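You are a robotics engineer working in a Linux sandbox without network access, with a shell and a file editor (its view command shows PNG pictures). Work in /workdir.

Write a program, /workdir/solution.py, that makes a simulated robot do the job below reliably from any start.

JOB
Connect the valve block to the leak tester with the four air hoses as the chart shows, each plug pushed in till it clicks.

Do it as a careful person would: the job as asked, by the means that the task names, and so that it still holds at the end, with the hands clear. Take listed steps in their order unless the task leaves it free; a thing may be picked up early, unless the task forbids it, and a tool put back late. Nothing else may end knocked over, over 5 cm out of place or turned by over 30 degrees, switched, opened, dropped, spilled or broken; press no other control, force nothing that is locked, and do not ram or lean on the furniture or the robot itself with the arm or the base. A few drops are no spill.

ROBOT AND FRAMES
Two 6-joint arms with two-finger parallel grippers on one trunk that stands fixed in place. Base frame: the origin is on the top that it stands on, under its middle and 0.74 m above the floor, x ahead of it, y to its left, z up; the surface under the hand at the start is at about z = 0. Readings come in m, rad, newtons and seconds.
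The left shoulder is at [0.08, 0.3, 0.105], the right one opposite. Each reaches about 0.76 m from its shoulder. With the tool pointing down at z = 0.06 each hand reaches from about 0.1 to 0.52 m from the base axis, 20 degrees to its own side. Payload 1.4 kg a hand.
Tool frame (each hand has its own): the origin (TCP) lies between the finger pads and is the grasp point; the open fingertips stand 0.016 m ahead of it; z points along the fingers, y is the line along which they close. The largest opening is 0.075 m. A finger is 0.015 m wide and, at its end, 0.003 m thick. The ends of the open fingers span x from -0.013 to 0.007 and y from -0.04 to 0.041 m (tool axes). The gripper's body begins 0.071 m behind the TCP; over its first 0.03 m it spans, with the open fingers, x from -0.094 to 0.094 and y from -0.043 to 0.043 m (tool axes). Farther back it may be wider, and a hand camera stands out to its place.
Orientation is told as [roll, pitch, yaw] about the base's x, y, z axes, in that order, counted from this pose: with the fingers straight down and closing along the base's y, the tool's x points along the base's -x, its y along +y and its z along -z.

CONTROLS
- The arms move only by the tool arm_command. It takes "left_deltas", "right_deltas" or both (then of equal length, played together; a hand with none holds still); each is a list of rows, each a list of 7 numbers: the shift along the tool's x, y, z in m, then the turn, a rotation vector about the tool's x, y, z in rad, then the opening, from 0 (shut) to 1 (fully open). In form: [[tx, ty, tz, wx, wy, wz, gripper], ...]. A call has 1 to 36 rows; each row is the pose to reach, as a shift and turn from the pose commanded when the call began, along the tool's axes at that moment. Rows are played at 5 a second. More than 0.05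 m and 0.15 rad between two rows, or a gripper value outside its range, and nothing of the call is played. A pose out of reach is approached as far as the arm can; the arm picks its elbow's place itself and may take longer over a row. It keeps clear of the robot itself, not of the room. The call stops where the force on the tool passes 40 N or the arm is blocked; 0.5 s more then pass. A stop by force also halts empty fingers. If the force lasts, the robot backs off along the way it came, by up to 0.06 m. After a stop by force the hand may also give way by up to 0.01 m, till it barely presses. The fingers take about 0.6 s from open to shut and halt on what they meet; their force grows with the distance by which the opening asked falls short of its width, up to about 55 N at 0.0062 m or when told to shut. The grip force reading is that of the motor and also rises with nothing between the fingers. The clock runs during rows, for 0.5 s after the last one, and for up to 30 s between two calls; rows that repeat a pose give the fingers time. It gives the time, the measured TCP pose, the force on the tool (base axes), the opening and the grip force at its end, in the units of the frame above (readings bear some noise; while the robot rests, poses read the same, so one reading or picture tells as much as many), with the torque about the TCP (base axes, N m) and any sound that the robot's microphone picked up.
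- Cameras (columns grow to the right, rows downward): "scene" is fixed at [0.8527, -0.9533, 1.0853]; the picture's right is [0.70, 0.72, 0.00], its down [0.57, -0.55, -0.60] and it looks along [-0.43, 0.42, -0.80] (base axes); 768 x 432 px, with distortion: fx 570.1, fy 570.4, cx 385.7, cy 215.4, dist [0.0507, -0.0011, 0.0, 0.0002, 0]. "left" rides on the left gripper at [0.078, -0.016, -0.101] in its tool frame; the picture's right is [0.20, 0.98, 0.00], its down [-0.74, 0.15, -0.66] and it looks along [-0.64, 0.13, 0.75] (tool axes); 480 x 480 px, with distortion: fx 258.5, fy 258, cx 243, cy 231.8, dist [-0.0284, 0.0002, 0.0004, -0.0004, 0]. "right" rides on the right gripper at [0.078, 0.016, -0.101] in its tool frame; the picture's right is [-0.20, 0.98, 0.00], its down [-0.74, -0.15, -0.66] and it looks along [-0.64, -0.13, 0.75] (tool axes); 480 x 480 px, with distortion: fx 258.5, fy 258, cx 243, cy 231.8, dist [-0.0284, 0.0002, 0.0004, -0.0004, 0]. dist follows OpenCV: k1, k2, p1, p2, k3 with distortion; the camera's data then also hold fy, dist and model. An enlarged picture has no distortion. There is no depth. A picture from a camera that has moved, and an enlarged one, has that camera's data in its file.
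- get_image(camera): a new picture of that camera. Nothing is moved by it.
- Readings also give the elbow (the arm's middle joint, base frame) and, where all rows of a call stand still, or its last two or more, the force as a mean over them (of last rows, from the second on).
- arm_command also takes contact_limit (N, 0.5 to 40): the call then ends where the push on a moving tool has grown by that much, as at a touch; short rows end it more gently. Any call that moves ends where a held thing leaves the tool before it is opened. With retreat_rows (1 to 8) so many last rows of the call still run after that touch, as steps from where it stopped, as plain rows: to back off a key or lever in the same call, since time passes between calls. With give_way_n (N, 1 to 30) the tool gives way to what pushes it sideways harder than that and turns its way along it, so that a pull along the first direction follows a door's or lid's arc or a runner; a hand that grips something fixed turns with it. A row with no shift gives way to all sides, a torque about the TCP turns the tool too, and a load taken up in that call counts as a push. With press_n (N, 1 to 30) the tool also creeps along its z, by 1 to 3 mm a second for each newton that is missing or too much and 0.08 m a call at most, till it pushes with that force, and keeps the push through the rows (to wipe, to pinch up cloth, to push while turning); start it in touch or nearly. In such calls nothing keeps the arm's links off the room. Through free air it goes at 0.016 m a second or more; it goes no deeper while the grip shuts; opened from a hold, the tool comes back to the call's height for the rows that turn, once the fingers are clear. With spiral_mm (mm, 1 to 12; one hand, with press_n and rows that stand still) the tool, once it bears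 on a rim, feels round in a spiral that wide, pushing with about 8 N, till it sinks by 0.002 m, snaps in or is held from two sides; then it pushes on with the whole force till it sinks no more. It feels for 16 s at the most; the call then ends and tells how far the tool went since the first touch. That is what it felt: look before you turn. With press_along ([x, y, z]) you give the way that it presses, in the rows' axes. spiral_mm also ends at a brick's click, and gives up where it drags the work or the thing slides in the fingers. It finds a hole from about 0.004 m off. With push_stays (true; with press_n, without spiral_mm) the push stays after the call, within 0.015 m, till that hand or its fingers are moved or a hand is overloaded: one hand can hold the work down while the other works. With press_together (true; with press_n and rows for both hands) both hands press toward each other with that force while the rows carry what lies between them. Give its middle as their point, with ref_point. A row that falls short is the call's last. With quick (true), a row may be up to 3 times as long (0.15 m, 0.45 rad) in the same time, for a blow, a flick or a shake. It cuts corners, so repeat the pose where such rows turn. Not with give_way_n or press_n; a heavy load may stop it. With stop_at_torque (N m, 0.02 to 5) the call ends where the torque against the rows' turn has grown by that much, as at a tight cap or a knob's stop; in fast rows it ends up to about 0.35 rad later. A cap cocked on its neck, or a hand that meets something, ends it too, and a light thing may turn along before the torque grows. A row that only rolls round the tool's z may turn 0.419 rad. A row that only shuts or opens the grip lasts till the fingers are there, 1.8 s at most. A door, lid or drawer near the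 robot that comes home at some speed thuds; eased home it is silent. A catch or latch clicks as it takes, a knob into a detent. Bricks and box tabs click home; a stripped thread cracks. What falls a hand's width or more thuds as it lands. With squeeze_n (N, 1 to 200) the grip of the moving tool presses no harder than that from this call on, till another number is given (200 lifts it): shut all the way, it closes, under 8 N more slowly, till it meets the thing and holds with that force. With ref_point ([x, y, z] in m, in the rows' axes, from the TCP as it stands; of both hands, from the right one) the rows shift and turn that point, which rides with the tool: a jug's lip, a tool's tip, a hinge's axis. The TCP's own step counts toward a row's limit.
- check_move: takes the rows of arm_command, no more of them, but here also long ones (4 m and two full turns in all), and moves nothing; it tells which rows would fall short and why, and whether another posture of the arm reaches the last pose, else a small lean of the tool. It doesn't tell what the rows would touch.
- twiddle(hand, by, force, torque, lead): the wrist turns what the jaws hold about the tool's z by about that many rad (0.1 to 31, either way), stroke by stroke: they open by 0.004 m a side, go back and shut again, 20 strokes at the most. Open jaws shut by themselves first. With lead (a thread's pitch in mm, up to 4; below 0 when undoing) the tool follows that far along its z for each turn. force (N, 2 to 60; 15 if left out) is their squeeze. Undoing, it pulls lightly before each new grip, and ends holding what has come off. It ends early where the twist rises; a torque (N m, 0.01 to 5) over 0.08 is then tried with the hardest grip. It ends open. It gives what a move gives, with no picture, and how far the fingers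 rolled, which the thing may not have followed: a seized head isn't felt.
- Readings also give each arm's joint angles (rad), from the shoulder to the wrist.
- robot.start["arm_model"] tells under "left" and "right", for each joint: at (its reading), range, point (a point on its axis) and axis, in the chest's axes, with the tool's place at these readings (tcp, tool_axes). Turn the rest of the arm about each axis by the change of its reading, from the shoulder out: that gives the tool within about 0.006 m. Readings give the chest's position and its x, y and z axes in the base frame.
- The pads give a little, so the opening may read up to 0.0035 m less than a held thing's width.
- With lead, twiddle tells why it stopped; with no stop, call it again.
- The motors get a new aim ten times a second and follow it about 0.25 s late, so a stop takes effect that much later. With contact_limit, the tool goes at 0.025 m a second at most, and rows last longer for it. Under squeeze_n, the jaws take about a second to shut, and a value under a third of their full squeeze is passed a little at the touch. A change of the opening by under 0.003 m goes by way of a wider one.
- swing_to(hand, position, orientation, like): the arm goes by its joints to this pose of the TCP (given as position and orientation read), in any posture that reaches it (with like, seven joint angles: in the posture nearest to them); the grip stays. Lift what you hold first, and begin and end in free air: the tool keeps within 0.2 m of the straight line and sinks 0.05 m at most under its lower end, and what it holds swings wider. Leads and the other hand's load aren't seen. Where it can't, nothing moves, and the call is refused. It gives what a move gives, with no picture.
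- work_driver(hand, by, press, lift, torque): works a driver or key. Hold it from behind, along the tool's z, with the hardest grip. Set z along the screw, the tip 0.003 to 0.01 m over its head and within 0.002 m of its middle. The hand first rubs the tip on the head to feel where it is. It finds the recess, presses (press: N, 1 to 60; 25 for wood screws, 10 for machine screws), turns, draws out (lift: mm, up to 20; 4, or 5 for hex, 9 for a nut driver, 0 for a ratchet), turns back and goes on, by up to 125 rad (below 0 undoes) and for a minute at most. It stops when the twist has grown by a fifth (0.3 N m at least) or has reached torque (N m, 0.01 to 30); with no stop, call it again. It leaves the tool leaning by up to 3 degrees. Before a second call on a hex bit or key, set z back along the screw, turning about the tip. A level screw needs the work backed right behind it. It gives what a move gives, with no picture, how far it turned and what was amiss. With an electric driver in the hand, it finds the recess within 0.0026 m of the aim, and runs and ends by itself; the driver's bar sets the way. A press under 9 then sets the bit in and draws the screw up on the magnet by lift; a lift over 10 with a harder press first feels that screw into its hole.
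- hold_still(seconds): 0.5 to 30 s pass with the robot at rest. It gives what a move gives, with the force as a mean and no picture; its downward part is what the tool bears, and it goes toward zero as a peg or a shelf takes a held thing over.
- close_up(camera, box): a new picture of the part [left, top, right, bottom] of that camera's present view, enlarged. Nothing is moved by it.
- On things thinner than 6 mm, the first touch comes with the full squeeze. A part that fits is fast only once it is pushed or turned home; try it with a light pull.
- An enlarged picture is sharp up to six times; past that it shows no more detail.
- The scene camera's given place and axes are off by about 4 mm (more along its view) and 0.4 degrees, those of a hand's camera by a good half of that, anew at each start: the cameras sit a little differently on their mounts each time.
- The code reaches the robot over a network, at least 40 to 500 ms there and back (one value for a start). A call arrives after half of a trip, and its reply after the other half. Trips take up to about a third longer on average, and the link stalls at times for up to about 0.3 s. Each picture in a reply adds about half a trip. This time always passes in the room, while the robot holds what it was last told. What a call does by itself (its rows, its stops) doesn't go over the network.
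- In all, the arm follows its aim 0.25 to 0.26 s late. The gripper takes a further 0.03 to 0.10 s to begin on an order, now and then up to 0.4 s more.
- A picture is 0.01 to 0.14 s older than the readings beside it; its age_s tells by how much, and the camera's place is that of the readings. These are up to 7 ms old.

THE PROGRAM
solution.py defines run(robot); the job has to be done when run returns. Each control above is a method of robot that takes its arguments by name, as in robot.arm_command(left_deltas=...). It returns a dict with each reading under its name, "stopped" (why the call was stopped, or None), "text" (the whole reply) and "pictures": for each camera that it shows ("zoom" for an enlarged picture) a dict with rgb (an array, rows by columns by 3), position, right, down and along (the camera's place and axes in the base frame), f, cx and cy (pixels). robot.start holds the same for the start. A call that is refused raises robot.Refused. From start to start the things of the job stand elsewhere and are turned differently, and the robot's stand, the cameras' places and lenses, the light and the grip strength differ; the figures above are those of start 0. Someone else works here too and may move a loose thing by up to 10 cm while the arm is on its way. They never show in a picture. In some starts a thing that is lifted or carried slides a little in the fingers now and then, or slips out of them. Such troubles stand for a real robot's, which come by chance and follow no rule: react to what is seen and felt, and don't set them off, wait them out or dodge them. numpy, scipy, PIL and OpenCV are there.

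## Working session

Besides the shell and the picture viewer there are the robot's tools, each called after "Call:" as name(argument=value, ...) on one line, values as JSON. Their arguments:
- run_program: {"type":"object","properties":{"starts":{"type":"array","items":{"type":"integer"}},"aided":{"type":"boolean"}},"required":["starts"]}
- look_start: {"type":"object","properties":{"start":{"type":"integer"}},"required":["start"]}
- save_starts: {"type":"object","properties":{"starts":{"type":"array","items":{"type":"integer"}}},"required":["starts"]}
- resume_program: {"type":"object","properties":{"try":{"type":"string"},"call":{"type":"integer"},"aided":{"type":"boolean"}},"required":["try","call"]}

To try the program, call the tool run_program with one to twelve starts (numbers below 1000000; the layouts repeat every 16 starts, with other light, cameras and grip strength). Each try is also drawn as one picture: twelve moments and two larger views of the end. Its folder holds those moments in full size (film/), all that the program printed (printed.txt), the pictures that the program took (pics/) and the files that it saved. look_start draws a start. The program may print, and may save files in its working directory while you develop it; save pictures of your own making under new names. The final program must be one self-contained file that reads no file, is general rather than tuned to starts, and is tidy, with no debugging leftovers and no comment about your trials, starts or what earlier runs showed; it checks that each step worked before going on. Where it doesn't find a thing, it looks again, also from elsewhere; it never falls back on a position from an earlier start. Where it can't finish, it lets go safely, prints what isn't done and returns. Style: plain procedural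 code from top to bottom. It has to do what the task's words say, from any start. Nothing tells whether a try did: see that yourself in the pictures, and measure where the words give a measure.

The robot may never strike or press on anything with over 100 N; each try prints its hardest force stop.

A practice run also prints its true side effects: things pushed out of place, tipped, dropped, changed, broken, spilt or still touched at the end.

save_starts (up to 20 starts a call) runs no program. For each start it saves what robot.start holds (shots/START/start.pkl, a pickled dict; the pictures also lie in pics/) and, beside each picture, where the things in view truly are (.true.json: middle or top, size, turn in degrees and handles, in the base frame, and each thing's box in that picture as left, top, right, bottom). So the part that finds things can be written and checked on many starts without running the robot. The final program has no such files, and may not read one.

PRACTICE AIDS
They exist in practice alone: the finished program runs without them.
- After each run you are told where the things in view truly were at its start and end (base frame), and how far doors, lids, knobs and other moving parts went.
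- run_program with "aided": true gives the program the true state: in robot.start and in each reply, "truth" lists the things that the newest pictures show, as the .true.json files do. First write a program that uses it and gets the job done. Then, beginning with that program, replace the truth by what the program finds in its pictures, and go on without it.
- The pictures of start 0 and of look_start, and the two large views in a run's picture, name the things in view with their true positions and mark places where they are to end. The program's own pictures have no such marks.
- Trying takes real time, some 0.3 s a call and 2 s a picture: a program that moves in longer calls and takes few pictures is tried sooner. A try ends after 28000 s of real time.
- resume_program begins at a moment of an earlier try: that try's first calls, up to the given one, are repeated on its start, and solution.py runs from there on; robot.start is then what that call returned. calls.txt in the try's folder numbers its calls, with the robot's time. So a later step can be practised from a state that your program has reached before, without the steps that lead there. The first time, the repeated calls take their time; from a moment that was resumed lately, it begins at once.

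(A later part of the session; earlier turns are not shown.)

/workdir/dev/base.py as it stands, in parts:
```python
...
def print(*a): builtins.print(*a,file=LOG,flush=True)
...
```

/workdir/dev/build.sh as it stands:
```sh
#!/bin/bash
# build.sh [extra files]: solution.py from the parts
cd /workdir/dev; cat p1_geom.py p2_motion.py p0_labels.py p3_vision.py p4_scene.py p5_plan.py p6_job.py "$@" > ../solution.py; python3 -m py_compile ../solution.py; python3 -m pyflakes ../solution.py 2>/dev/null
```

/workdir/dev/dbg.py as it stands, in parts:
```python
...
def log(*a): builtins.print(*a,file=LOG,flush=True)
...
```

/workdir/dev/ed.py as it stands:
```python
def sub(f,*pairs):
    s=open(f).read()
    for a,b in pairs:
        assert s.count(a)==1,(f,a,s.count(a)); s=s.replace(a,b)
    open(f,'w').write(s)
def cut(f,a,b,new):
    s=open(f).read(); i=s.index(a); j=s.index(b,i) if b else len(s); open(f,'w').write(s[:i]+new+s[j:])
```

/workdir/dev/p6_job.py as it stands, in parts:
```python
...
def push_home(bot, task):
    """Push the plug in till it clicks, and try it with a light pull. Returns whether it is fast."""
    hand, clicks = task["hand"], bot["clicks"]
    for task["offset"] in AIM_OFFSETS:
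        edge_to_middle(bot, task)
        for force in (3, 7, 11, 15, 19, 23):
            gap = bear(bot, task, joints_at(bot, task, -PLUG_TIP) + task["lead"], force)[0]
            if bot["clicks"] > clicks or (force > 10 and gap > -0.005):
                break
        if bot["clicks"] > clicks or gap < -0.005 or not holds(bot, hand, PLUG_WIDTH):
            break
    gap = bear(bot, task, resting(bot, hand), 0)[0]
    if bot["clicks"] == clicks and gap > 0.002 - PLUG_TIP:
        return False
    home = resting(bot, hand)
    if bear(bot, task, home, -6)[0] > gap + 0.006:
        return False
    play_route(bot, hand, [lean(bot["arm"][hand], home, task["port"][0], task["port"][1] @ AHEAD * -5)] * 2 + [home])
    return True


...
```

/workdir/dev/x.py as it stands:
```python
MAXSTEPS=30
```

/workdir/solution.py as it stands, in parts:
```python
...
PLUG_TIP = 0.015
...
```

```bash
cd /workdir/dev; ./step.sh 036_start172 11 0 | cut -c1-120 | head -90
```

```text
plan_step (((tester,2,blue),plug in),right,cost 0.44 op 0.034,blue [300.9,-8.1] 133 deg 0.81 b0.00,R(h,p,r)=[143.0,3.0,0
  205_r sight blue [297.8,-6.9] 133 deg 0.96 b0.00 (true,b,[288.0,2.0,8.0],90)
  206_r sight blue [298.6,-6.2] 133 deg 0.95 b0.00 (true,b,[288.0,2.0,8.0],90)
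  207_r sight blue [298.3,-6.5] 133 deg 0.94 b0.00 (true,b,[288.0,2.0,8.0],90)
  grip_on_bench True 0.014 dz [-5.5,-0.8,0.2] F [1.2,-1.2,10.0]
 take True
  208_rz gripped_plug tip [29.8,-2.5,8.6] pitch 2.3 ahead 13.9
  209_rz gripped_plug tip [29.5,-2.7,7.7] pitch 0.2 ahead 13.4
  210 [21.1,2.4,3.2] u[0.0,0.9,-0.6] T362,-160,49 87
  211 [10.1,0.2,0.5] u[0.2,1.1,-0.6] T351,-162,46 87
  212 [5.9,-0.0,0.7] u[0.1,1.3,-0.6] T347,-162,46 88
 line_up True
  213 [-4.7,-0.3,1.2] u[0.1,1.6,-0.6] T336,-163,46 88
  214 [-6.7,-0.3,1.1] u[-0.0,1.9,-0.5] T334,-163,47 86
  215 [-9.5,-0.3,1.1] u[-0.1,2.1,-0.5] T331,-163,46 86
  216 [-10.7,-0.2,1.1] u[-0.2,2.4,-0.5] T330,-163,46 87
  217 [-11.9,-0.2,1.1] u[-0.3,2.6,-0.5] T329,-163,46 87
  218 [-12.6,-0.1,1.1] u[-0.4,2.9,-0.4] T328,-163,46 87
  219 [-12.6,-0.1,1.1] u[-0.5,3.2,-0.4] T328,-163,46 87
  220 [-12.6,-0.1,1.1] u[0.0,1.5,-0.7] T328,-163,46 87
 push_home False
  221 [-12.5,-0.1,1.2] u[-0.0,1.1,-0.9] T328,-163,46 88
  222 [-12.4,-0.1,1.2] u[-0.1,0.9,-1.0] T328,-163,46 88
  223? [71.9,9.8,8.9] u[-0.1,0.9,-1.0] T413,-153,62 70
  224_rz gripped_plug tip [29.5,-3.0,7.6] pitch -0.0 ahead 13.4
  225 [25.1,-0.5,-0.6] u[-0.1,0.8,-0.6] T366,-163,45 88
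  226 [9.3,0.7,0.3] u[0.2,1.1,-0.6] T350,-161,45 87
  227 [6.1,0.1,-0.7] u[0.2,1.2,-0.5] T347,-162,44 88
  228 [2.0,-0.5,0.4] u[0.1,1.3,-0.5] T343,-163,45 88
 line_up True
  229 [-4.8,-0.3,1.2] u[0.0,1.6,-0.6] T336,-162,46 88
  230 [-6.9,-0.3,1.2] u[-0.1,1.8,-0.6] T334,-162,47 86
  231 [-9.4,-0.3,1.1] u[-0.1,2.1,-0.5] T331,-162,47 86
  232 [-10.5,-0.3,1.1] u[-0.2,2.3,-0.5] T330,-162,46 86
  233 [-11.5,-0.3,1.1] u[-0.3,2.6,-0.5] T329,-162,46 87
  234 [-11.7,-0.3,1.1] u[-0.4,2.8,-0.4] T329,-162,46 87
  235 [-11.7,-0.3,1.1] u[-0.5,3.2,-0.4] T329,-162,46 87
  236 [-11.7,-0.3,1.1] u[-0.1,1.6,-0.7] T329,-162,46 87
 push_home False
  237 [-11.5,-0.3,1.2] u[0.0,1.1,-0.9] T329,-162,46 89
  238 [44.0,7.9,1.6] u[-0.2,-0.6,-0.8] T386,-155,53 77
  239_rz gripped_plug tip [29.2,-3.3,8.9] pitch 1.7 ahead 13.6
  240 [22.4,-1.8,2.4] u[0.2,1.1,-0.8] T363,-163,48 88
  241 [9.9,-2.9,-0.5] u[0.2,1.2,-0.6] T351,-165,45 89
  242 [5.3,-1.6,-0.9] u[0.1,1.1,-0.6] T346,-163,45 89
  243 [3.7,-0.7,0.2] u[0.2,1.1,-0.4] T344,-163,46 89
 line_up True
  244 [-2.4,0.9,-0.5] u[0.1,1.7,-0.5] T338,-161,45 89
  245 [-3.3,0.3,-0.3] u[0.1,1.7,-0.5] T337,-161,45 89
  246 [-6.3,-0.4,-0.1] u[0.0,1.8,-0.5] T334,-162,46 88
  247 [-10.3,-0.5,-0.1] u[-0.1,2.0,-0.5] T330,-162,46 88
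  248 [-11.0,-0.5,-0.1] u[-0.1,2.3,-0.5] T330,-162,46 88
  249 [-15.6,-0.5,-0.1] u[-0.2,2.5,-0.5] T325,-162,45 89
  250 [-15.5,-0.5,-0.1] u[0.1,1.5,-0.6] T325,-162,45 89
  251 [-15.5,-0.4,-0.1] u[0.1,1.0,-0.9] T325,-162,45 89
 push_home True
 plug_in True
do_step True t=808 real=1748 call=547
```

```bash
cd /workdir/dev; cat > t63.py <<'E'
import re,glob,numpy as np
rows=[]
for f in sorted(glob.glob('../runs/0[2-9]*_start*/log.txt')):
    c0=None; B=[]; T=None
    clicks=0
    for l in open(f):
        l=l.replace("'","")
        if l.startswith(' line_up'): B=[]; c0=clicks
        m=re.match(r'  sight_port (\w+) .*\(true, \w, \[(\S+),',l)
        if m: T=float(m.group(2))
        if l.startswith('  bear'):
            m=re.match(r'  bear (\S+) \[(\S+), (\S+), (\S+)\] .* clicks (\d+)',l)
            if m: B.append((float(m.group(1)),float(m.group(2)),float(m.group(4)),T)); clicks=int(m.group(5))
        if l.startswith(' push_home'):
            z=[b for b in B if b[0]==0]
            if z: rows.append((f[8:-8],'True' in l,clicks>c0,z[-1][1],z[-1][3],max(b[0] for b in B)))
ok=[r for r in rows if r[1]]
print(len(rows),'accepted',len(ok),'with click',sum(r[2] for r in ok))
print('gap with click',np.percentile([r[3] for r in ok if r[2]],[0,1,5,50,95,99,100]))
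print('force',np.unique([r[5] for r in ok],return_counts=True))
for r in rows:
    if not r[2] or not r[1]: print(r)
E
python3 t63.py
```

```text
470 accepted 464 with click 462
gap with click [-17.2 -16.4 -16.2 -15.3 -14.7 -14.5  -7.3]
force (array([11., 15., 19., 23.]), array([ 11, 429,  20,   4]))
('020_start63', True, False, -15.3, 325.0, 23.0)
('025_start74', False, False, -10.0, 330.0, 23.0)
('025_start74', False, False, -10.0, 330.0, 23.0)
('025_start74', False, False, -9.7, 330.0, 23.0)
('030_start95', False, False, -2.0, 339.0, 11.0)
('036_start172', True, False, -15.3, 325.0, 23.0)
('036_start172', False, False, -12.6, 328.0, 23.0)
('036_start172', False, False, -11.7, 329.0, 23.0)
```

```bash
cd /workdir/dev; ./step.sh 036_start172 11 1 | cut -c1-130 | tail -32; grep -n "snap" ../runs/036_start172/log.txt | cut -c1-110 | grep -v '!!'; grep -n "snap" ../runs/020_start63/log.txt | grep -v '!!' | wc -l
```

```text
 line_up True
    #528 t=785.4 (3s) arm_c r n=2 [349.9,-167.3,53.8] F [5.0,-0.9,-0.8] op 0.014
  244 [-2.4,0.9,-0.5] u[0.1,1.7,-0.5] T338,-161,45 89
      ^bear 2 F [5.0,-0.9,-0.8] c 6
    #530 t=787.2 (2s) arm_c r n=2 [349.0,-168.0,53.9] F [5.1,-0.7,0.1] op 0.014
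  245 [-3.3,0.3,-0.3] u[0.1,1.7,-0.5] T337,-161,45 89
      ^bear 2 F [5.1,-0.7,0.1] c 6
    #532 t=789.0 (3s) arm_c r n=2 [345.3,-168.7,54.6] F [7.7,-0.2,-1.6] op 0.014
  246 [-6.3,-0.4,-0.1] u[0.0,1.8,-0.5] T334,-162,46 88
      ^bear 3 F [7.7,-0.2,-1.6] c 6
    #534 t=790.8 (2s) arm_c r n=2 [340.2,-168.9,54.2] F [12.2,-0.8,-2.0] op 0.014
  247 [-10.3,-0.5,-0.1] u[-0.1,2.0,-0.5] T330,-162,46 88
      ^bear 7 F [12.2,-0.8,-2.0] c 6
    #536 t=792.5 (2s) arm_c r n=2 [339.0,-169.2,54.1] F [13.3,-0.3,-1.9] op 0.014
  248 [-11.0,-0.5,-0.1] u[-0.1,2.3,-0.5] T330,-162,46 88
      ^bear 11 F [13.3,-0.3,-1.9] c 6
    #538 t=794.2 (2s) arm_c r n=2 [333.4,-169.4,53.8] F [18.0,-2.3,-1.4] op 0.014 [heard: snap]
  249 [-15.6,-0.5,-0.1] u[-0.2,2.5,-0.5] T325,-162,45 89
      ^bear 15 F [18.0,-2.3,-1.4] c 7
    #540 t=796.4 (2s) arm_c r n=4 [337.8,-168.4,53.9] F [2.8,-1.7,-1.7] op 0.014
  250 [-15.5,-0.5,-0.1] u[0.1,1.5,-0.6] T325,-162,45 89
      ^bear 0 F [2.8,-1.7,-1.7] c 7
    #542 t=799.0 (2s) arm_c r n=3 [340.3,-169.1,53.6] F [-3.0,-1.3,0.1] op 0.014
  251 [-15.5,-0.4,-0.1] u[0.1,1.0,-0.9] T325,-162,45 89
      ^bear -6 F [-3.0,-1.3,0.1] c 7
    #544 t=801.4 (2s) arm_c r n=5 [337.9,-168.7,54.0] F [-0.1,-0.9,-1.6] op 0.014
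 push_home True
 plug_in True
    #545 t=802.9 (2s) arm_c r n=1 [337.7,-168.6,54.1] F [-0.2,0.3,-1.2] op 0.0242
    #546 t=805.0 (2s) arm_c r n=6 [358.5,-174.2,74.0] F [-10.9,2.8,-12.9] op 0.0242
    #547 t=808.4 (2s) arm_c r n=9 [230.3,-300.3,202.2] F [-0.2,-0.4,2.5] op 0.0242
do_step True t=808 real=1748 call=547
159:    #76 t=126.1 (3s) arm_c r n=2 [331.3, -348.5, 56.2] F [17.3, -1.3, -1.9] op 0.0143 ['heard: snap']
406:    #188 t=290.3 (3s) arm_c r n=2 [330.5, -440.9, 53.8] F [18.2, 2.1, 0.1] op 0.0137 ['heard: snap']
505:    #231 t=350.1 (2s) arm_c r n=2 [332.8, -259.7, 55.8] F [16.4, -1.2, -1.7] op 0.0141 ['heard: snap']
613:    #280 t=415.5 (3s) arm_c l n=2 [332.5, -119.8, 53.3] F [19.7, -2.9, -1.0] op 0.0142 ['heard: snap']
722:    #328 t=482.9 (3s) arm_c r n=2 [331.3, -395.4, 55.1] F [16.5, 2.3, -2.0] op 0.0137 ['heard: snap']
838:    #379 t=554.8 (3s) arm_c r n=2 [336.0, -484.3, 56.3] F [18.8, -3.6, -1.3] op 0.0143 ['heard: snap']
1185:    #538 t=794.2 (2s) arm_c r n=2 [333.4, -169.4, 53.8] F [18.0, -2.3, -1.4] op 0.014 ['heard: snap']
6
```

```bash
cd /workdir/dev; ./st.sh 036_start172 | cut -c1-110; ./step.sh 036_start172 4 1 | cut -c1-130 | tail -38
```

```text
== 036_start172
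 1 t1 r plug l c1.30 (519,-72,81) b00 [81 -25 20]>285,38,140,-25,0 g OK t=71 =35
 2 v4 g in r c0.17 (534,-478,268) b00 [268 3 -5]>-14 g P OK t=138 =85
 3 t2 g plug l c0.09 (399,125,119) b00 [120 0 0]>289,96,140,0,0 g OK t=176 =108
 4 t2 g in r c0.43 (294,95,137) b00 [132 3 10]>17 g P OK t=245 =156
 5 v2 r in r c0.98 (492,-520,279) b00 [269 3 0]>-14 g P OK t=303 =197
 6 t1 r in r c0.29 (303,40,124) b00 [124 3 5]>12 g P OK t=363 =240
 7 t4 y in l c0.45 (417,4,103) b00 [93 3 10]>-32 g P OK t=430 =289
 8 v3 y in r c0.01 (389,-612,245) b00 [246 3 0]>-12 g P OK t=496 =337
 9 v1 b in r c0.86 (454,-667,268) b00 [248 3 -10]>-14 g P OK t=568 =388
10 t3 b plug r c1.56 (359,-88,105) b00 [275 15 -10]>301,-4,320,15,0 g OK t=681 =437
11 t3 b in r c0.44 (301,-8,133) b00 [143 3 0]>20 g P! nolabel P! P OK t=808 =547
 line_up True
    #133 t=219.1 (2s) arm_c r n=2 [349.0,-213.6,56.0] F [5.5,-1.9,0.2] op 0.0149
  054 [-2.4,0.8,0.1] u[0.2,1.8,-0.6] T338,-207,45 88
      ^bear 2 F [5.5,-1.9,0.2] c 1
    #135 t=220.9 (2s) arm_c r n=2 [348.8,-213.7,56.1] F [4.7,-1.3,1.1] op 0.0149
  055 [-2.5,0.8,0.1] u[0.2,1.9,-0.6] T338,-207,45 88
      ^bear 2 F [4.7,-1.3,1.1] c 1
    #137 t=222.6 (2s) arm_c r n=2 [344.0,-215.0,56.9] F [7.4,-1.4,0.6] op 0.0149
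  056 [-6.3,-0.4,0.7] u[0.1,2.1,-0.6] T334,-208,47 86
      ^bear 3 F [7.4,-1.4,0.6] c 1
    #139 t=224.5 (2s) arm_c r n=2 [340.6,-214.7,56.9] F [9.8,-1.7,0.4] op 0.0149
  057 [-9.2,-0.4,0.7] u[0.1,2.3,-0.6] T331,-208,46 87
      ^bear 7 F [9.8,-1.7,0.4] c 1
    #141 t=226.3 (2s) arm_c r n=2 [338.2,-215.1,56.8] F [13.6,-2.5,-0.3] op 0.0149
  058 [-10.6,-0.4,0.7] u[0.1,2.5,-0.6] T330,-208,46 87
      ^bear 11 F [13.6,-2.5,-0.3] c 1
    #143 t=228.0 (3s) arm_c r n=2 [336.0,-215.2,56.6] F [16.5,-0.7,-0.5] op 0.0149
  059 [-15.2,-0.3,0.6] u[0.1,2.8,-0.6] T325,-208,46 88
      ^bear 15 F [16.5,-0.7,-0.5] c 1
    #145 t=229.8 (2s) arm_c r n=2 [330.3,-215.8,55.4] F [20.4,-1.6,-2.0] op 0.0149
  060 [-15.3,-0.3,0.6] u[-0.1,3.3,-0.6] T325,-208,46 88
      ^bear 19 F [20.4,-1.6,-2.0] c 1
    #147 t=231.5 (2s) arm_c r n=2 [329.8,-215.8,55.2] F [23.1,-2.4,0.4] op 0.0149
  061 [-15.3,-0.3,0.6] u[-0.0,3.4,-0.6] T325,-208,46 88
      ^bear 23 F [23.1,-2.4,0.4] c 1
    #149 t=234.0 (3s) arm_c r n=5 [337.1,-215.3,56.1] F [1.9,0.0,-0.9] op 0.0149
  062 [-15.3,-0.3,0.6] u[0.2,1.8,-0.7] T325,-208,46 88
      ^bear 0 F [1.9,0.0,-0.9] c 1
    #151 t=236.6 (3s) arm_c r n=3 [339.6,-216.0,56.0] F [-5.5,0.0,-1.2] op 0.0149
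  063 [-15.2,-0.3,0.6] u[0.2,1.2,-0.9] T325,-208,46 88
      ^bear -6 F [-5.5,0.0,-1.2] c 1
    #153 t=239.2 (3s) arm_c r n=6 [337.9,-215.5,56.1] F [-0.9,0.9,-1.1] op 0.0149
 push_home True
 plug_in True
    #154 t=240.4 (1s) arm_c r n=1 [338.0,-215.3,56.1] F [-0.7,0.7,-1.4] op 0.0237
    #155 t=242.5 (3s) arm_c r n=6 [352.9,-223.3,92.2] F [-3.7,0.9,-1.3] op 0.0237
    #156 t=244.8 (1s) arm_c r n=5 [235.2,-302.6,204.0] F [-0.8,1.2,2.5] op 0.0237
do_step True t=245 real=513 call=156
```

```bash
cd /workdir/dev; cat > fix15.py <<'E'
from ed import *
sub('p6_job.py',('''    if bot["clicks"] == clicks and gap > 0.002 - PLUG_TIP:
''','''    if bot["clicks"] == clicks and gap > 0.0012 - PLUG_TIP:      # a click between two calls is not heard
'''))
E
python3 fix15.py; ./build.sh dbg.py x.py; grep -n "0.0012 - PLUG" ../solution.py
```

```text
1695:    if bot["clicks"] == clicks and gap > 0.0012 - PLUG_TIP:      # a click between two calls is not heard
```

Call:
run_program(starts=[160,161,162,163,164,165,166,167,168,169,170,171], aided=true)

```text
start 160: the program ran to its end; ended at 654 s after 461 calls; force stops 0; side effects: none; picture: runs/037_start160/film.png
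truly, at the start (base frame, m): blue air hose middle [0.467, -0.223, 0.004]; blue hose plug middle [0.424, -0.528, 0.008], turned 178.0 degrees; blue hose plug middle [0.462, 0.086, 0.008], turned -157.0 degrees; red air hose middle [0.433, -0.186, 0.005]; red hose plug middle [0.512, -0.483, 0.008], turned 41.0 degrees; red hose plug middle [0.392, 0.119, 0.008], turned -171.0 degrees; yellow air hose middle [0.335, -0.406, 0.004]; yellow hose plug middle [0.319, -0.715, 0.008], turned -179.0 degrees; yellow hose plug middle [0.35, -0.096, 0.008], turned -180.0 degrees; green air hose middle [0.529, -0.272, 0.004]; green hose plug middle [0.52, -0.582, 0.008], turned -165.0 degrees; green hose plug middle [0.535, 0.038, 0.008], turned -164.0 degrees; hose chart middle [0.072, -0.74, 0.133], turned 83.0 degrees
truly, at the end (base frame, m): blue air hose middle [0.469, -0.322, 0.022]; blue hose plug middle [0.325, -0.484, 0.045], turned -90.0 degrees; blue hose plug middle [0.325, -0.162, 0.045], turned 90.0 degrees; red air hose middle [0.48, -0.333, 0.025]; red hose plug middle [0.325, -0.438, 0.045], turned -93.0 degrees; red hose plug middle [0.325, -0.254, 0.045], turned -89.0 degrees; yellow air hose middle [0.463, -0.294, 0.022]; yellow hose plug middle [0.325, -0.392, 0.045], turned 89.0 degrees; yellow hose plug middle [0.325, -0.116, 0.045], turned 89.0 degrees; green air hose middle [0.482, -0.286, 0.024]; green hose plug middle [0.325, -0.346, 0.045], turned -92.0 degrees; green hose plug middle [0.325, -0.208, 0.045], turned -78.0 degrees
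All four hoses are connected.

start 161: the program ran to its end; ended at 536 s after 481 calls; force stops 0; side effects: none; picture: runs/037_start161/film.png
truly, at the start (base frame, m): blue air hose middle [0.379, -0.203, 0.004]; blue hose plug middle [0.369, -0.513, 0.008], turned -179.0 degrees; blue hose plug middle [0.391, 0.106, 0.008], turned -177.0 degrees; red air hose middle [0.485, -0.396, 0.005]; red hose plug middle [0.47, -0.703, 0.008], turned -9.0 degrees; red hose plug middle [0.537, -0.092, 0.008], turned -176.0 degrees; yellow air hose middle [0.414, -0.318, 0.004]; yellow hose plug middle [0.412, -0.627, 0.008], turned -164.0 degrees; yellow hose plug middle [0.467, -0.015, 0.008], turned 71.0 degrees; green air hose middle [0.488, -0.28, 0.004]; green hose plug middle [0.534, -0.586, 0.008], turned -173.0 degrees; green hose plug middle [0.444, 0.025, 0.008], turned -77.0 degrees; hose chart middle [-0.016, -0.663, 0.133], turned 85.0 degrees
truly, at the end (base frame, m): blue air hose middle [0.468, -0.313, 0.02]; blue hose plug middle [0.325, -0.484, 0.045], turned -90.0 degrees; blue hose plug middle [0.325, -0.162, 0.045], turned 90.0 degrees; red air hose middle [0.475, -0.321, 0.026]; red hose plug middle [0.325, -0.438, 0.045], turned -80.0 degrees; red hose plug middle [0.325, -0.254, 0.045], turned -88.0 degrees; yellow air hose middle [0.472, -0.272, 0.022]; yellow hose plug middle [0.325, -0.392, 0.045], turned -91.0 degrees; yellow hose plug middle [0.325, -0.116, 0.045], turned 89.0 degrees; green air hose middle [0.482, -0.289, 0.027]; green hose plug middle [0.325, -0.346, 0.045], turned 89.0 degrees; green hose plug middle [0.325, -0.208, 0.045], turned 90.0 degrees; hose chart middle [-0.016, -0.663, 0.133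], turned 85.0 degrees
All four hoses are connected.

start 162: the program ran to its end; ended at 699 s after 457 calls; force stops 0; side effects: none; picture: runs/037_start162/film.png
truly, at the start (base frame, m): blue air hose middle [0.472, -0.346, 0.004]; blue hose plug middle [0.46, -0.655, 0.008], turned -176.0 degrees; blue hose plug middle [0.472, -0.037, 0.008], turned 178.0 degrees; red air hose middle [0.503, -0.198, 0.005]; red hose plug middle [0.424, -0.498, 0.008], turned 139.0 degrees; red hose plug middle [0.53, 0.108, 0.008], turned -165.0 degrees; yellow air hose middle [0.381, -0.268, 0.004]; yellow hose plug middle [0.398, -0.577, 0.008], turned -173.0 degrees; yellow hose plug middle [0.362, 0.042, 0.008], turned -173.0 degrees; green air hose middle [0.535, -0.135, 0.005]; green hose plug middle [0.579, -0.438, 0.008], turned -171.0 degrees; green hose plug middle [0.418, 0.148, 0.008], turned 19.0 degrees; hose chart middle [-0.011, -0.711, 0.133], turned 94.0 degrees
truly, at the end (base frame, m): blue air hose middle [0.466, -0.311, 0.024]; blue hose plug middle [0.325, -0.484, 0.045], turned -91.0 degrees; blue hose plug middle [0.325, -0.162, 0.045], turned 92.0 degrees; red air hose middle [0.475, -0.31, 0.026]; red hose plug middle [0.325, -0.438, 0.045], turned -91.0 degrees; red hose plug middle [0.325, -0.254, 0.045], turned -88.0 degrees; yellow air hose middle [0.472, -0.27, 0.022]; yellow hose plug middle [0.325, -0.392, 0.045], turned 89.0 degrees; yellow hose plug middle [0.325, -0.116, 0.045], turned 87.0 degrees; green air hose middle [0.483, -0.28, 0.023]; green hose plug middle [0.325, -0.346, 0.045], turned 128.0 degrees; green hose plug middle [0.325, -0.208, 0.045], turned 89.0 degrees
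All four hoses are connected.

start 163: the program ran to its end; ended at 514 s after 442 calls; force stops 0; side effects: none; picture: runs/037_start163/film.png
truly, at the start (base frame, m): blue air hose middle [0.338, -0.187, 0.004]; blue hose plug middle [0.345, -0.497, 0.008], turned -175.0 degrees; blue hose plug middle [0.332, 0.123, 0.008], turned -173.0 degrees; red air hose middle [0.446, -0.253, 0.005]; red hose plug middle [0.431, -0.561, 0.008], turned -18.0 degrees; red hose plug middle [0.439, 0.056, 0.008], turned -172.0 degrees; yellow air hose middle [0.438, -0.323, 0.007]; yellow hose plug middle [0.48, -0.629, 0.008], turned 6.0 degrees; yellow hose plug middle [0.376, -0.02, 0.008], turned -165.0 degrees; green air hose middle [0.493, -0.167, 0.004]; green hose plug middle [0.504, -0.477, 0.008], turned -174.0 degrees; green hose plug middle [0.481, 0.143, 0.008], turned -172.0 degrees; hose chart middle [0.06, -0.682, 0.133], turned 99.0 degrees
truly, at the end (base frame, m): blue air hose middle [0.394, -0.271, 0.024]; blue hose plug middle [0.325, -0.484, 0.045], turned -91.0 degrees; blue hose plug middle [0.325, -0.162, 0.046], turned 94.0 degrees; red air hose middle [0.47, -0.305, 0.025]; red hose plug middle [0.325, -0.438, 0.045], turned -89.0 degrees; red hose plug middle [0.325, -0.254, 0.045], turned -90.0 degrees; yellow air hose middle [0.473, -0.266, 0.02]; yellow hose plug middle [0.325, -0.392, 0.045], turned -91.0 degrees; yellow hose plug middle [0.325, -0.116, 0.045], turned -89.0 degrees; green air hose middle [0.48, -0.299, 0.025]; green hose plug middle [0.325, -0.346, 0.045], turned -92.0 degrees; green hose plug middle [0.325, -0.208, 0.045], turned -89.0 degrees; hose chart middle [0.06, -0.682, 0.133],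 turned 99.0 degrees
All four hoses are connected.

start 164: the program ran to its end; ended at 721 s after 602 calls; force stops 0; side effects: none; picture: runs/037_start164/film.png
truly, at the start (base frame, m): blue air hose middle [0.419, -0.246, 0.004]; blue hose plug middle [0.448, -0.554, 0.008], turned -171.0 degrees; blue hose plug middle [0.39, 0.063, 0.008], turned -169.0 degrees; red air hose middle [0.575, -0.341, 0.004]; red hose plug middle [0.58, -0.652, 0.008], turned -178.0 degrees; red hose plug middle [0.572, -0.032, 0.008], turned -177.0 degrees; yellow air hose middle [0.352, -0.441, 0.004]; yellow hose plug middle [0.345, -0.75, 0.008], turned -177.0 degrees; yellow hose plug middle [0.357, -0.13, 0.008], turned -178.0 degrees; green air hose middle [0.481, -0.391, 0.004]; green hose plug middle [0.457, -0.7, 0.008], turned 180.0 degrees; green hose plug middle [0.504, -0.082, 0.008], turned -179.0 degrees; hose chart middle [0.084, -0.735, 0.133], turned 93.0 degrees
truly, at the end (base frame, m): blue air hose middle [0.468, -0.317, 0.023]; blue hose plug middle [0.325, -0.484, 0.045], turned -91.0 degrees; blue hose plug middle [0.325, -0.162, 0.045], turned 90.0 degrees; red air hose middle [0.48, -0.326, 0.024]; red hose plug middle [0.325, -0.438, 0.045], turned 90.0 degrees; red hose plug middle [0.325, -0.254, 0.045], turned 90.0 degrees; yellow air hose middle [0.467, -0.283, 0.025]; yellow hose plug middle [0.325, -0.392, 0.045], turned -90.0 degrees; yellow hose plug middle [0.325, -0.116, 0.045], turned 89.0 degrees; green air hose middle [0.483, -0.279, 0.026]; green hose plug middle [0.325, -0.346, 0.045], turned -91.0 degrees; green hose plug middle [0.325, -0.208, 0.045], turned -89.0 degrees
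All four hoses are connected.

start 165: the program ran to its end; ended at 670 s after 467 calls; force stops 0; side effects: none; picture: runs/037_start165/film.png
truly, at the start (base frame, m): blue air hose middle [0.35, -0.232, 0.004]; blue hose plug middle [0.341, -0.542, 0.008], turned -178.0 degrees; blue hose plug middle [0.361, 0.078, 0.008], turned -176.0 degrees; red air hose middle [0.58, -0.381, 0.004]; red hose plug middle [0.589, -0.691, 0.008], turned -177.0 degrees; red hose plug middle [0.573, -0.071, 0.008], turned -176.0 degrees; yellow air hose middle [0.391, -0.301, 0.004]; yellow hose plug middle [0.35, -0.608, 0.008], turned 176.0 degrees; yellow hose plug middle [0.431, 0.007, 0.008], turned 176.0 degrees; green air hose middle [0.479, -0.324, 0.004]; green hose plug middle [0.466, -0.633, 0.008], turned -178.0 degrees; green hose plug middle [0.492, -0.014, 0.008], turned -177.0 degrees
truly, at the end (base frame, m): blue air hose middle [0.367, -0.264, 0.026]; blue hose plug middle [0.325, -0.484, 0.045], turned -91.0 degrees; blue hose plug middle [0.325, -0.162, 0.045], turned 90.0 degrees; red air hose middle [0.479, -0.338, 0.021]; red hose plug middle [0.325, -0.438, 0.045], turned -89.0 degrees; red hose plug middle [0.325, -0.254, 0.045], turned -88.0 degrees; yellow air hose middle [0.476, -0.259, 0.025]; yellow hose plug middle [0.325, -0.392, 0.045], turned 90.0 degrees; yellow hose plug middle [0.325, -0.116, 0.044], turned 86.0 degrees; green air hose middle [0.477, -0.278, 0.023]; green hose plug middle [0.325, -0.346, 0.045], turned -91.0 degrees; green hose plug middle [0.325, -0.208, 0.045], turned -89.0 degrees
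All four hoses are connected.

start 166: the program ran to its end; ended at 546 s after 420 calls; force stops 0; side effects: none; picture: runs/037_start166/film.png
truly, at the start (base frame, m): blue air hose middle [0.461, -0.236, 0.004]; blue hose plug middle [0.441, -0.546, 0.008], turned -180.0 degrees; blue hose plug middle [0.482, 0.073, 0.008], turned -177.0 degrees; red air hose middle [0.566, -0.395, 0.004]; red hose plug middle [0.555, -0.705, 0.008], turned 179.0 degrees; red hose plug middle [0.58, -0.086, 0.008], turned 180.0 degrees; yellow air hose middle [0.383, -0.409, 0.008]; yellow hose plug middle [0.414, -0.717, 0.008], turned -172.0 degrees; yellow hose plug middle [0.374, -0.098, 0.008], turned 1.0 degrees; green air hose middle [0.395, -0.388, 0.004]; green hose plug middle [0.335, -0.691, 0.008], turned 175.0 degrees; green hose plug middle [0.434, -0.08, 0.008], turned -169.0 degrees
truly, at the end (base frame, m): blue air hose middle [0.467, -0.327, 0.021]; blue hose plug middle [0.325, -0.484, 0.045], turned -92.0 degrees; blue hose plug middle [0.325, -0.162, 0.045], turned 90.0 degrees; red air hose middle [0.472, -0.307, 0.027]; red hose plug middle [0.325, -0.438, 0.045], turned -90.0 degrees; red hose plug middle [0.325, -0.254, 0.045], turned -90.0 degrees; yellow air hose middle [0.474, -0.268, 0.026]; yellow hose plug middle [0.325, -0.392, 0.045], turned 89.0 degrees; yellow hose plug middle [0.325, -0.116, 0.045], turned 90.0 degrees; green air hose middle [0.48, -0.298, 0.029]; green hose plug middle [0.325, -0.346, 0.045], turned -91.0 degrees; green hose plug middle [0.325, -0.208, 0.045], turned -92.0 degrees; hose chart middle [0.041, -0.696, 0.133], turned 96.0 degrees
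All four hoses are connected.

start 167: the program ran to its end; ended at 649 s after 468 calls; force stops 0; side effects: none; picture: runs/037_start167/film.png
truly, at the start (base frame, m): blue air hose middle [0.351, -0.221, 0.006]; blue hose plug middle [0.343, -0.531, 0.008], turned -178.0 degrees; blue hose plug middle [0.38, 0.088, 0.008], turned -3.0 degrees; red air hose middle [0.578, -0.302, 0.004]; red hose plug middle [0.559, -0.612, 0.008], turned 178.0 degrees; red hose plug middle [0.6, 0.007, 0.008], turned 178.0 degrees; yellow air hose middle [0.388, -0.323, 0.004]; yellow hose plug middle [0.398, -0.631, 0.008], turned -168.0 degrees; yellow hose plug middle [0.335, -0.019, 0.008], turned -103.0 degrees; green air hose middle [0.474, -0.171, 0.004]; green hose plug middle [0.489, -0.48, 0.008], turned -173.0 degrees; green hose plug middle [0.458, 0.139, 0.008], turned -171.0 degrees; hose chart middle [0.048, -0.713, 0.133], turned 93.0 degrees
truly, at the end (base frame, m): blue air hose middle [0.47, -0.319, 0.024]; blue hose plug middle [0.325, -0.484, 0.045], turned 91.0 degrees; blue hose plug middle [0.325, -0.162, 0.045], turned 90.0 degrees; red air hose middle [0.476, -0.321, 0.022]; red hose plug middle [0.325, -0.438, 0.045], turned 91.0 degrees; red hose plug middle [0.325, -0.254, 0.045], turned 90.0 degrees; yellow air hose middle [0.445, -0.291, 0.026]; yellow hose plug middle [0.325, -0.392, 0.046], turned -77.0 degrees; yellow hose plug middle [0.325, -0.116, 0.045], turned -89.0 degrees; green air hose middle [0.482, -0.281, 0.024]; green hose plug middle [0.325, -0.346, 0.045], turned -91.0 degrees; green hose plug middle [0.325, -0.208, 0.045], turned -89.0 degrees
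All four hoses are connected.

start 168: the program ran to its end; ended at 589 s after 435 calls; force stops 0; side effects: none; picture: runs/037_start168/film.png
truly, at the start (base frame, m): blue air hose middle [0.459, -0.336, 0.005]; blue hose plug middle [0.483, -0.644, 0.008], turned -145.0 degrees; blue hose plug middle [0.465, -0.029, 0.008], turned -179.0 degrees; red air hose middle [0.489, -0.4, 0.005]; red hose plug middle [0.444, -0.705, 0.008], turned 174.0 degrees; red hose plug middle [0.562, -0.101, 0.008], turned -14.0 degrees; yellow air hose middle [0.394, -0.303, 0.004]; yellow hose plug middle [0.388, -0.613, 0.008], turned -177.0 degrees; yellow hose plug middle [0.398, 0.007, 0.008], turned -178.0 degrees; green air hose middle [0.448, -0.338, 0.007]; green hose plug middle [0.427, -0.647, 0.008], turned -3.0 degrees; green hose plug middle [0.502, -0.038, 0.008], turned 150.0 degrees; hose chart middle [-0.009, -0.639, 0.133], turned 79.0 degrees
truly, at the end (base frame, m): blue air hose middle [0.469, -0.317, 0.024]; blue hose plug middle [0.325, -0.484, 0.045], turned 91.0 degrees; blue hose plug middle [0.325, -0.162, 0.045], turned 90.0 degrees; red air hose middle [0.474, -0.33, 0.026]; red hose plug middle [0.325, -0.438, 0.045], turned -91.0 degrees; red hose plug middle [0.325, -0.254, 0.045], turned -87.0 degrees; yellow air hose middle [0.471, -0.277, 0.022]; yellow hose plug middle [0.325, -0.392, 0.045], turned 90.0 degrees; yellow hose plug middle [0.325, -0.116, 0.045], turned 89.0 degrees; green air hose middle [0.48, -0.295, 0.026]; green hose plug middle [0.325, -0.346, 0.045], turned -93.0 degrees; green hose plug middle [0.325, -0.208, 0.045], turned 90.0 degrees; hose chart middle [-0.009, -0.639, 0.133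], turned 79.0 degrees
All four hoses are connected.

start 169: the program ran to its end; ended at 657 s after 450 calls; force stops 0; side effects: none; picture: runs/037_start169/film.png
truly, at the start (base frame, m): blue air hose middle [0.441, -0.313, 0.005]; blue hose plug middle [0.435, -0.622, 0.008], turned -176.0 degrees; blue hose plug middle [0.471, -0.008, 0.008], turned 79.0 degrees; red air hose middle [0.44, -0.245, 0.007]; red hose plug middle [0.463, -0.551, 0.008], turned 77.0 degrees; red hose plug middle [0.461, 0.063, 0.008], turned -179.0 degrees; yellow air hose middle [0.38, -0.274, 0.004]; yellow hose plug middle [0.35, -0.582, 0.008], turned 178.0 degrees; yellow hose plug middle [0.409, 0.035, 0.008], turned 178.0 degrees; green air hose middle [0.512, -0.337, 0.004]; green hose plug middle [0.475, -0.645, 0.008], turned 178.0 degrees; green hose plug middle [0.549, -0.029, 0.008], turned -180.0 degrees
truly, at the end (base frame, m): blue air hose middle [0.466, -0.33, 0.021]; blue hose plug middle [0.325, -0.484, 0.045], turned 89.0 degrees; blue hose plug middle [0.325, -0.162, 0.045], turned 92.0 degrees; red air hose middle [0.429, -0.263, 0.032]; red hose plug middle [0.325, -0.438, 0.045], turned -91.0 degrees; red hose plug middle [0.325, -0.254, 0.045], turned -92.0 degrees; yellow air hose middle [0.47, -0.282, 0.026]; yellow hose plug middle [0.325, -0.392, 0.045], turned 90.0 degrees; yellow hose plug middle [0.325, -0.116, 0.045], turned 88.0 degrees; green air hose middle [0.482, -0.293, 0.022]; green hose plug middle [0.325, -0.346, 0.045], turned 90.0 degrees; green hose plug middle [0.325, -0.208, 0.045], turned 90.0 degrees
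All four hoses are connected.

start 170: the program ran to its end; ended at 702 s after 494 calls; force stops 0; side effects: none; picture: runs/037_start170/film.png
truly, at the start (base frame, m): blue air hose middle [0.377, -0.304, 0.007]; blue hose plug middle [0.333, -0.606, 0.009], turned -15.0 degrees; blue hose plug middle [0.325, -0.006, 0.008], turned -158.0 degrees; red air hose middle [0.51, -0.355, 0.005]; red hose plug middle [0.464, -0.657, 0.008], turned 173.0 degrees; red hose plug middle [0.542, -0.048, 0.008], turned 179.0 degrees; yellow air hose middle [0.487, -0.433, 0.007]; yellow hose plug middle [0.525, -0.734, 0.008], turned -172.0 degrees; yellow hose plug middle [0.373, -0.16, 0.008], turned 45.0 degrees; green air hose middle [0.44, -0.183, 0.005]; green hose plug middle [0.342, -0.469, 0.008], turned -45.0 degrees; green hose plug middle [0.472, 0.123, 0.008], turned -180.0 degrees; hose chart middle [0.008, -0.667, 0.133], turned 91.0 degrees
truly, at the end (base frame, m): blue air hose middle [0.465, -0.313, 0.023]; blue hose plug middle [0.325, -0.484, 0.045], turned -90.0 degrees; blue hose plug middle [0.325, -0.162, 0.045], turned -89.0 degrees; red air hose middle [0.477, -0.314, 0.028]; red hose plug middle [0.325, -0.438, 0.045], turned 91.0 degrees; red hose plug middle [0.325, -0.254, 0.045], turned -92.0 degrees; yellow air hose middle [0.471, -0.28, 0.024]; yellow hose plug middle [0.325, -0.392, 0.045], turned -92.0 degrees; yellow hose plug middle [0.325, -0.116, 0.045], turned 88.0 degrees; green air hose middle [0.477, -0.312, 0.026]; green hose plug middle [0.325, -0.346, 0.045], turned -87.0 degrees; green hose plug middle [0.325, -0.208, 0.045], turned -84.0 degrees; hose chart middle [0.008, -0.667, 0.133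], turned 91.0 degrees
All four hoses are connected.

start 171: the program ran to its end; ended at 653 s after 479 calls; force stops 0; side effects: none; picture: runs/037_start171/film.png
truly, at the start (base frame, m): blue air hose middle [0.411, -0.335, 0.005]; blue hose plug middle [0.332, -0.632, 0.008], turned 72.0 degrees; blue hose plug middle [0.474, -0.032, 0.008], turned 172.0 degrees; red air hose middle [0.504, -0.195, 0.004]; red hose plug middle [0.437, -0.495, 0.008], turned -166.0 degrees; red hose plug middle [0.582, 0.102, 0.008], turned -175.0 degrees; yellow air hose middle [0.365, -0.447, 0.004]; yellow hose plug middle [0.36, -0.757, 0.008], turned -180.0 degrees; yellow hose plug middle [0.37, -0.136, 0.008], turned -172.0 degrees; green air hose middle [0.53, -0.273, 0.005]; green hose plug middle [0.484, -0.578, 0.008], turned -175.0 degrees; green hose plug middle [0.521, 0.035, 0.008], turned 67.0 degrees
truly, at the end (base frame, m): blue air hose middle [0.468, -0.332, 0.021]; blue hose plug middle [0.325, -0.484, 0.045], turned -91.0 degrees; blue hose plug middle [0.325, -0.162, 0.045], turned 90.0 degrees; red air hose middle [0.474, -0.305, 0.027]; red hose plug middle [0.325, -0.438, 0.045], turned -93.0 degrees; red hose plug middle [0.326, -0.254, 0.045], turned -87.0 degrees; yellow air hose middle [0.473, -0.257, 0.023]; yellow hose plug middle [0.325, -0.392, 0.045], turned -92.0 degrees; yellow hose plug middle [0.325, -0.116, 0.045], turned 91.0 degrees; green air hose middle [0.48, -0.275, 0.027]; green hose plug middle [0.325, -0.346, 0.045], turned -93.0 degrees; green hose plug middle [0.325, -0.208, 0.045], turned -89.0 degrees
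All four hoses are connected.
```

```bash
cd /workdir/dev; mkdir -p old/c15; cp p*.py old/c15/; ./st.sh $(cd ../runs; ls -d 037_*) | grep "==\|FAIL\|!\|{\|haul\|CRASH\|^-" | cut -c1-150; grep -c "^press_again" ../runs/037_*/log.txt | grep -v ":0"; ./st.sh 037_start164 | cut -c1-120; ls ../runs/037_start165/film | tail -5
```

```text
== 037_start160
== 037_start161
 5 t4 y in l c5.26 (452,30,92) b00 [87 3 10]>-27 g!0.0 FAIL t=232 =187
 9 t2 g in r c0.26 (277,75,148) b00 [143 3 10]>14 g {stopped in row 2 (right hand): the arm w} P! nolabel P OK t=433 =376
== 037_start162
== 037_start163
== 037_start164
 9 v3 y plug r c0.58 (337,-764,270) b00 [90 -25 5]>368,-648,60,-25,0 g!0.0046 FAIL t=444 =373
10 v3 y plug r c0.58 (332,-764,268) b00 [88 -25 5]>368,-648,60,-25,0 g!0.005 FAIL t=470 =388
11 v3 y hose r c0.24 (325,-723,-94) b04 [86 -15 5]>301,-653,40,-15,0 g!0.0143 FAIL t=498 =406
13 v3 y in r c0.10 (328,-710,239) b00 [235 3 -5]>-12 g g g FAIL t=569 =456
== 037_start165
== 037_start166
== 037_start167
== 037_start168
== 037_start169
== 037_start170
== 037_start171
== 037_start164
 1 t1 r plug l c1.60 (554,-52,92) b00 [92 -30 20]>273,26,140,-30,0 g OK t=60 =38
 2 v2 r in r c1.38 (556,-513,289) b00 [269 3 -20]>-12 g g g P OK t=125 =94
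 3 t1 r in r c0.44 (291,-11,124) b00 [134 3 5]>5 g P OK t=170 =135
 4 t2 g plug l c1.30 (486,-101,84) b00 [84 -30 15]>253,25,160,-30,0 g OK t=206 =161
 5 t2 g in r c0.18 (235,22,135) b00 [135 3 0]>12 g P OK t=254 =204
 6 v4 g in r c0.13 (421,-618,230) b00 [236 3 -5]>-12 g g P OK t=307 =255
 7 v1 b in r c1.11 (422,-514,286) b00 [267 3 10]>-12 g g P OK t=362 =305
 8 t3 b in l c0.39 (371,3,111) b00 [101 3 10]>-37 g P OK t=415 =355
 9 v3 y plug r c0.58 (337,-764,270) b00 [90 -25 5]>368,-648,60,-25,0 g!0.0046 FAIL t=444 =373
10 v3 y plug r c0.58 (332,-764,268) b00 [88 -25 5]>368,-648,60,-25,0 g!0.005 FAIL t=470 =388
11 v3 y hose r c0.24 (325,-723,-94) b04 [86 -15 5]>301,-653,40,-15,0 g!0.0143 FAIL t=498 =406
12 v3 y plug r c0.54 (324,-764,266) b00 [86 -20 10]>308,-680,40,-20,0 g OK t=535 =428
13 v3 y in r c0.10 (328,-710,239) b00 [235 3 -5]>-12 g g g FAIL t=569 =456
14 v3 y in r c0.07 (322,-713,241) b00 [237 3 0]>-12 g g P OK t=627 =510
15 t4 y plug l c1.96 (334,-108,111) b00 [111 -20 -20]>275,-5,140,-20,0 g OK t=660 =534
16 t4 y in l c1.14 (274,-34,124) b00 [139 3 -20]>-27 g P OK t=719 =597
07_433s.png
08_491s.png
09_575s.png
10_610s.png
11_670s.png
```

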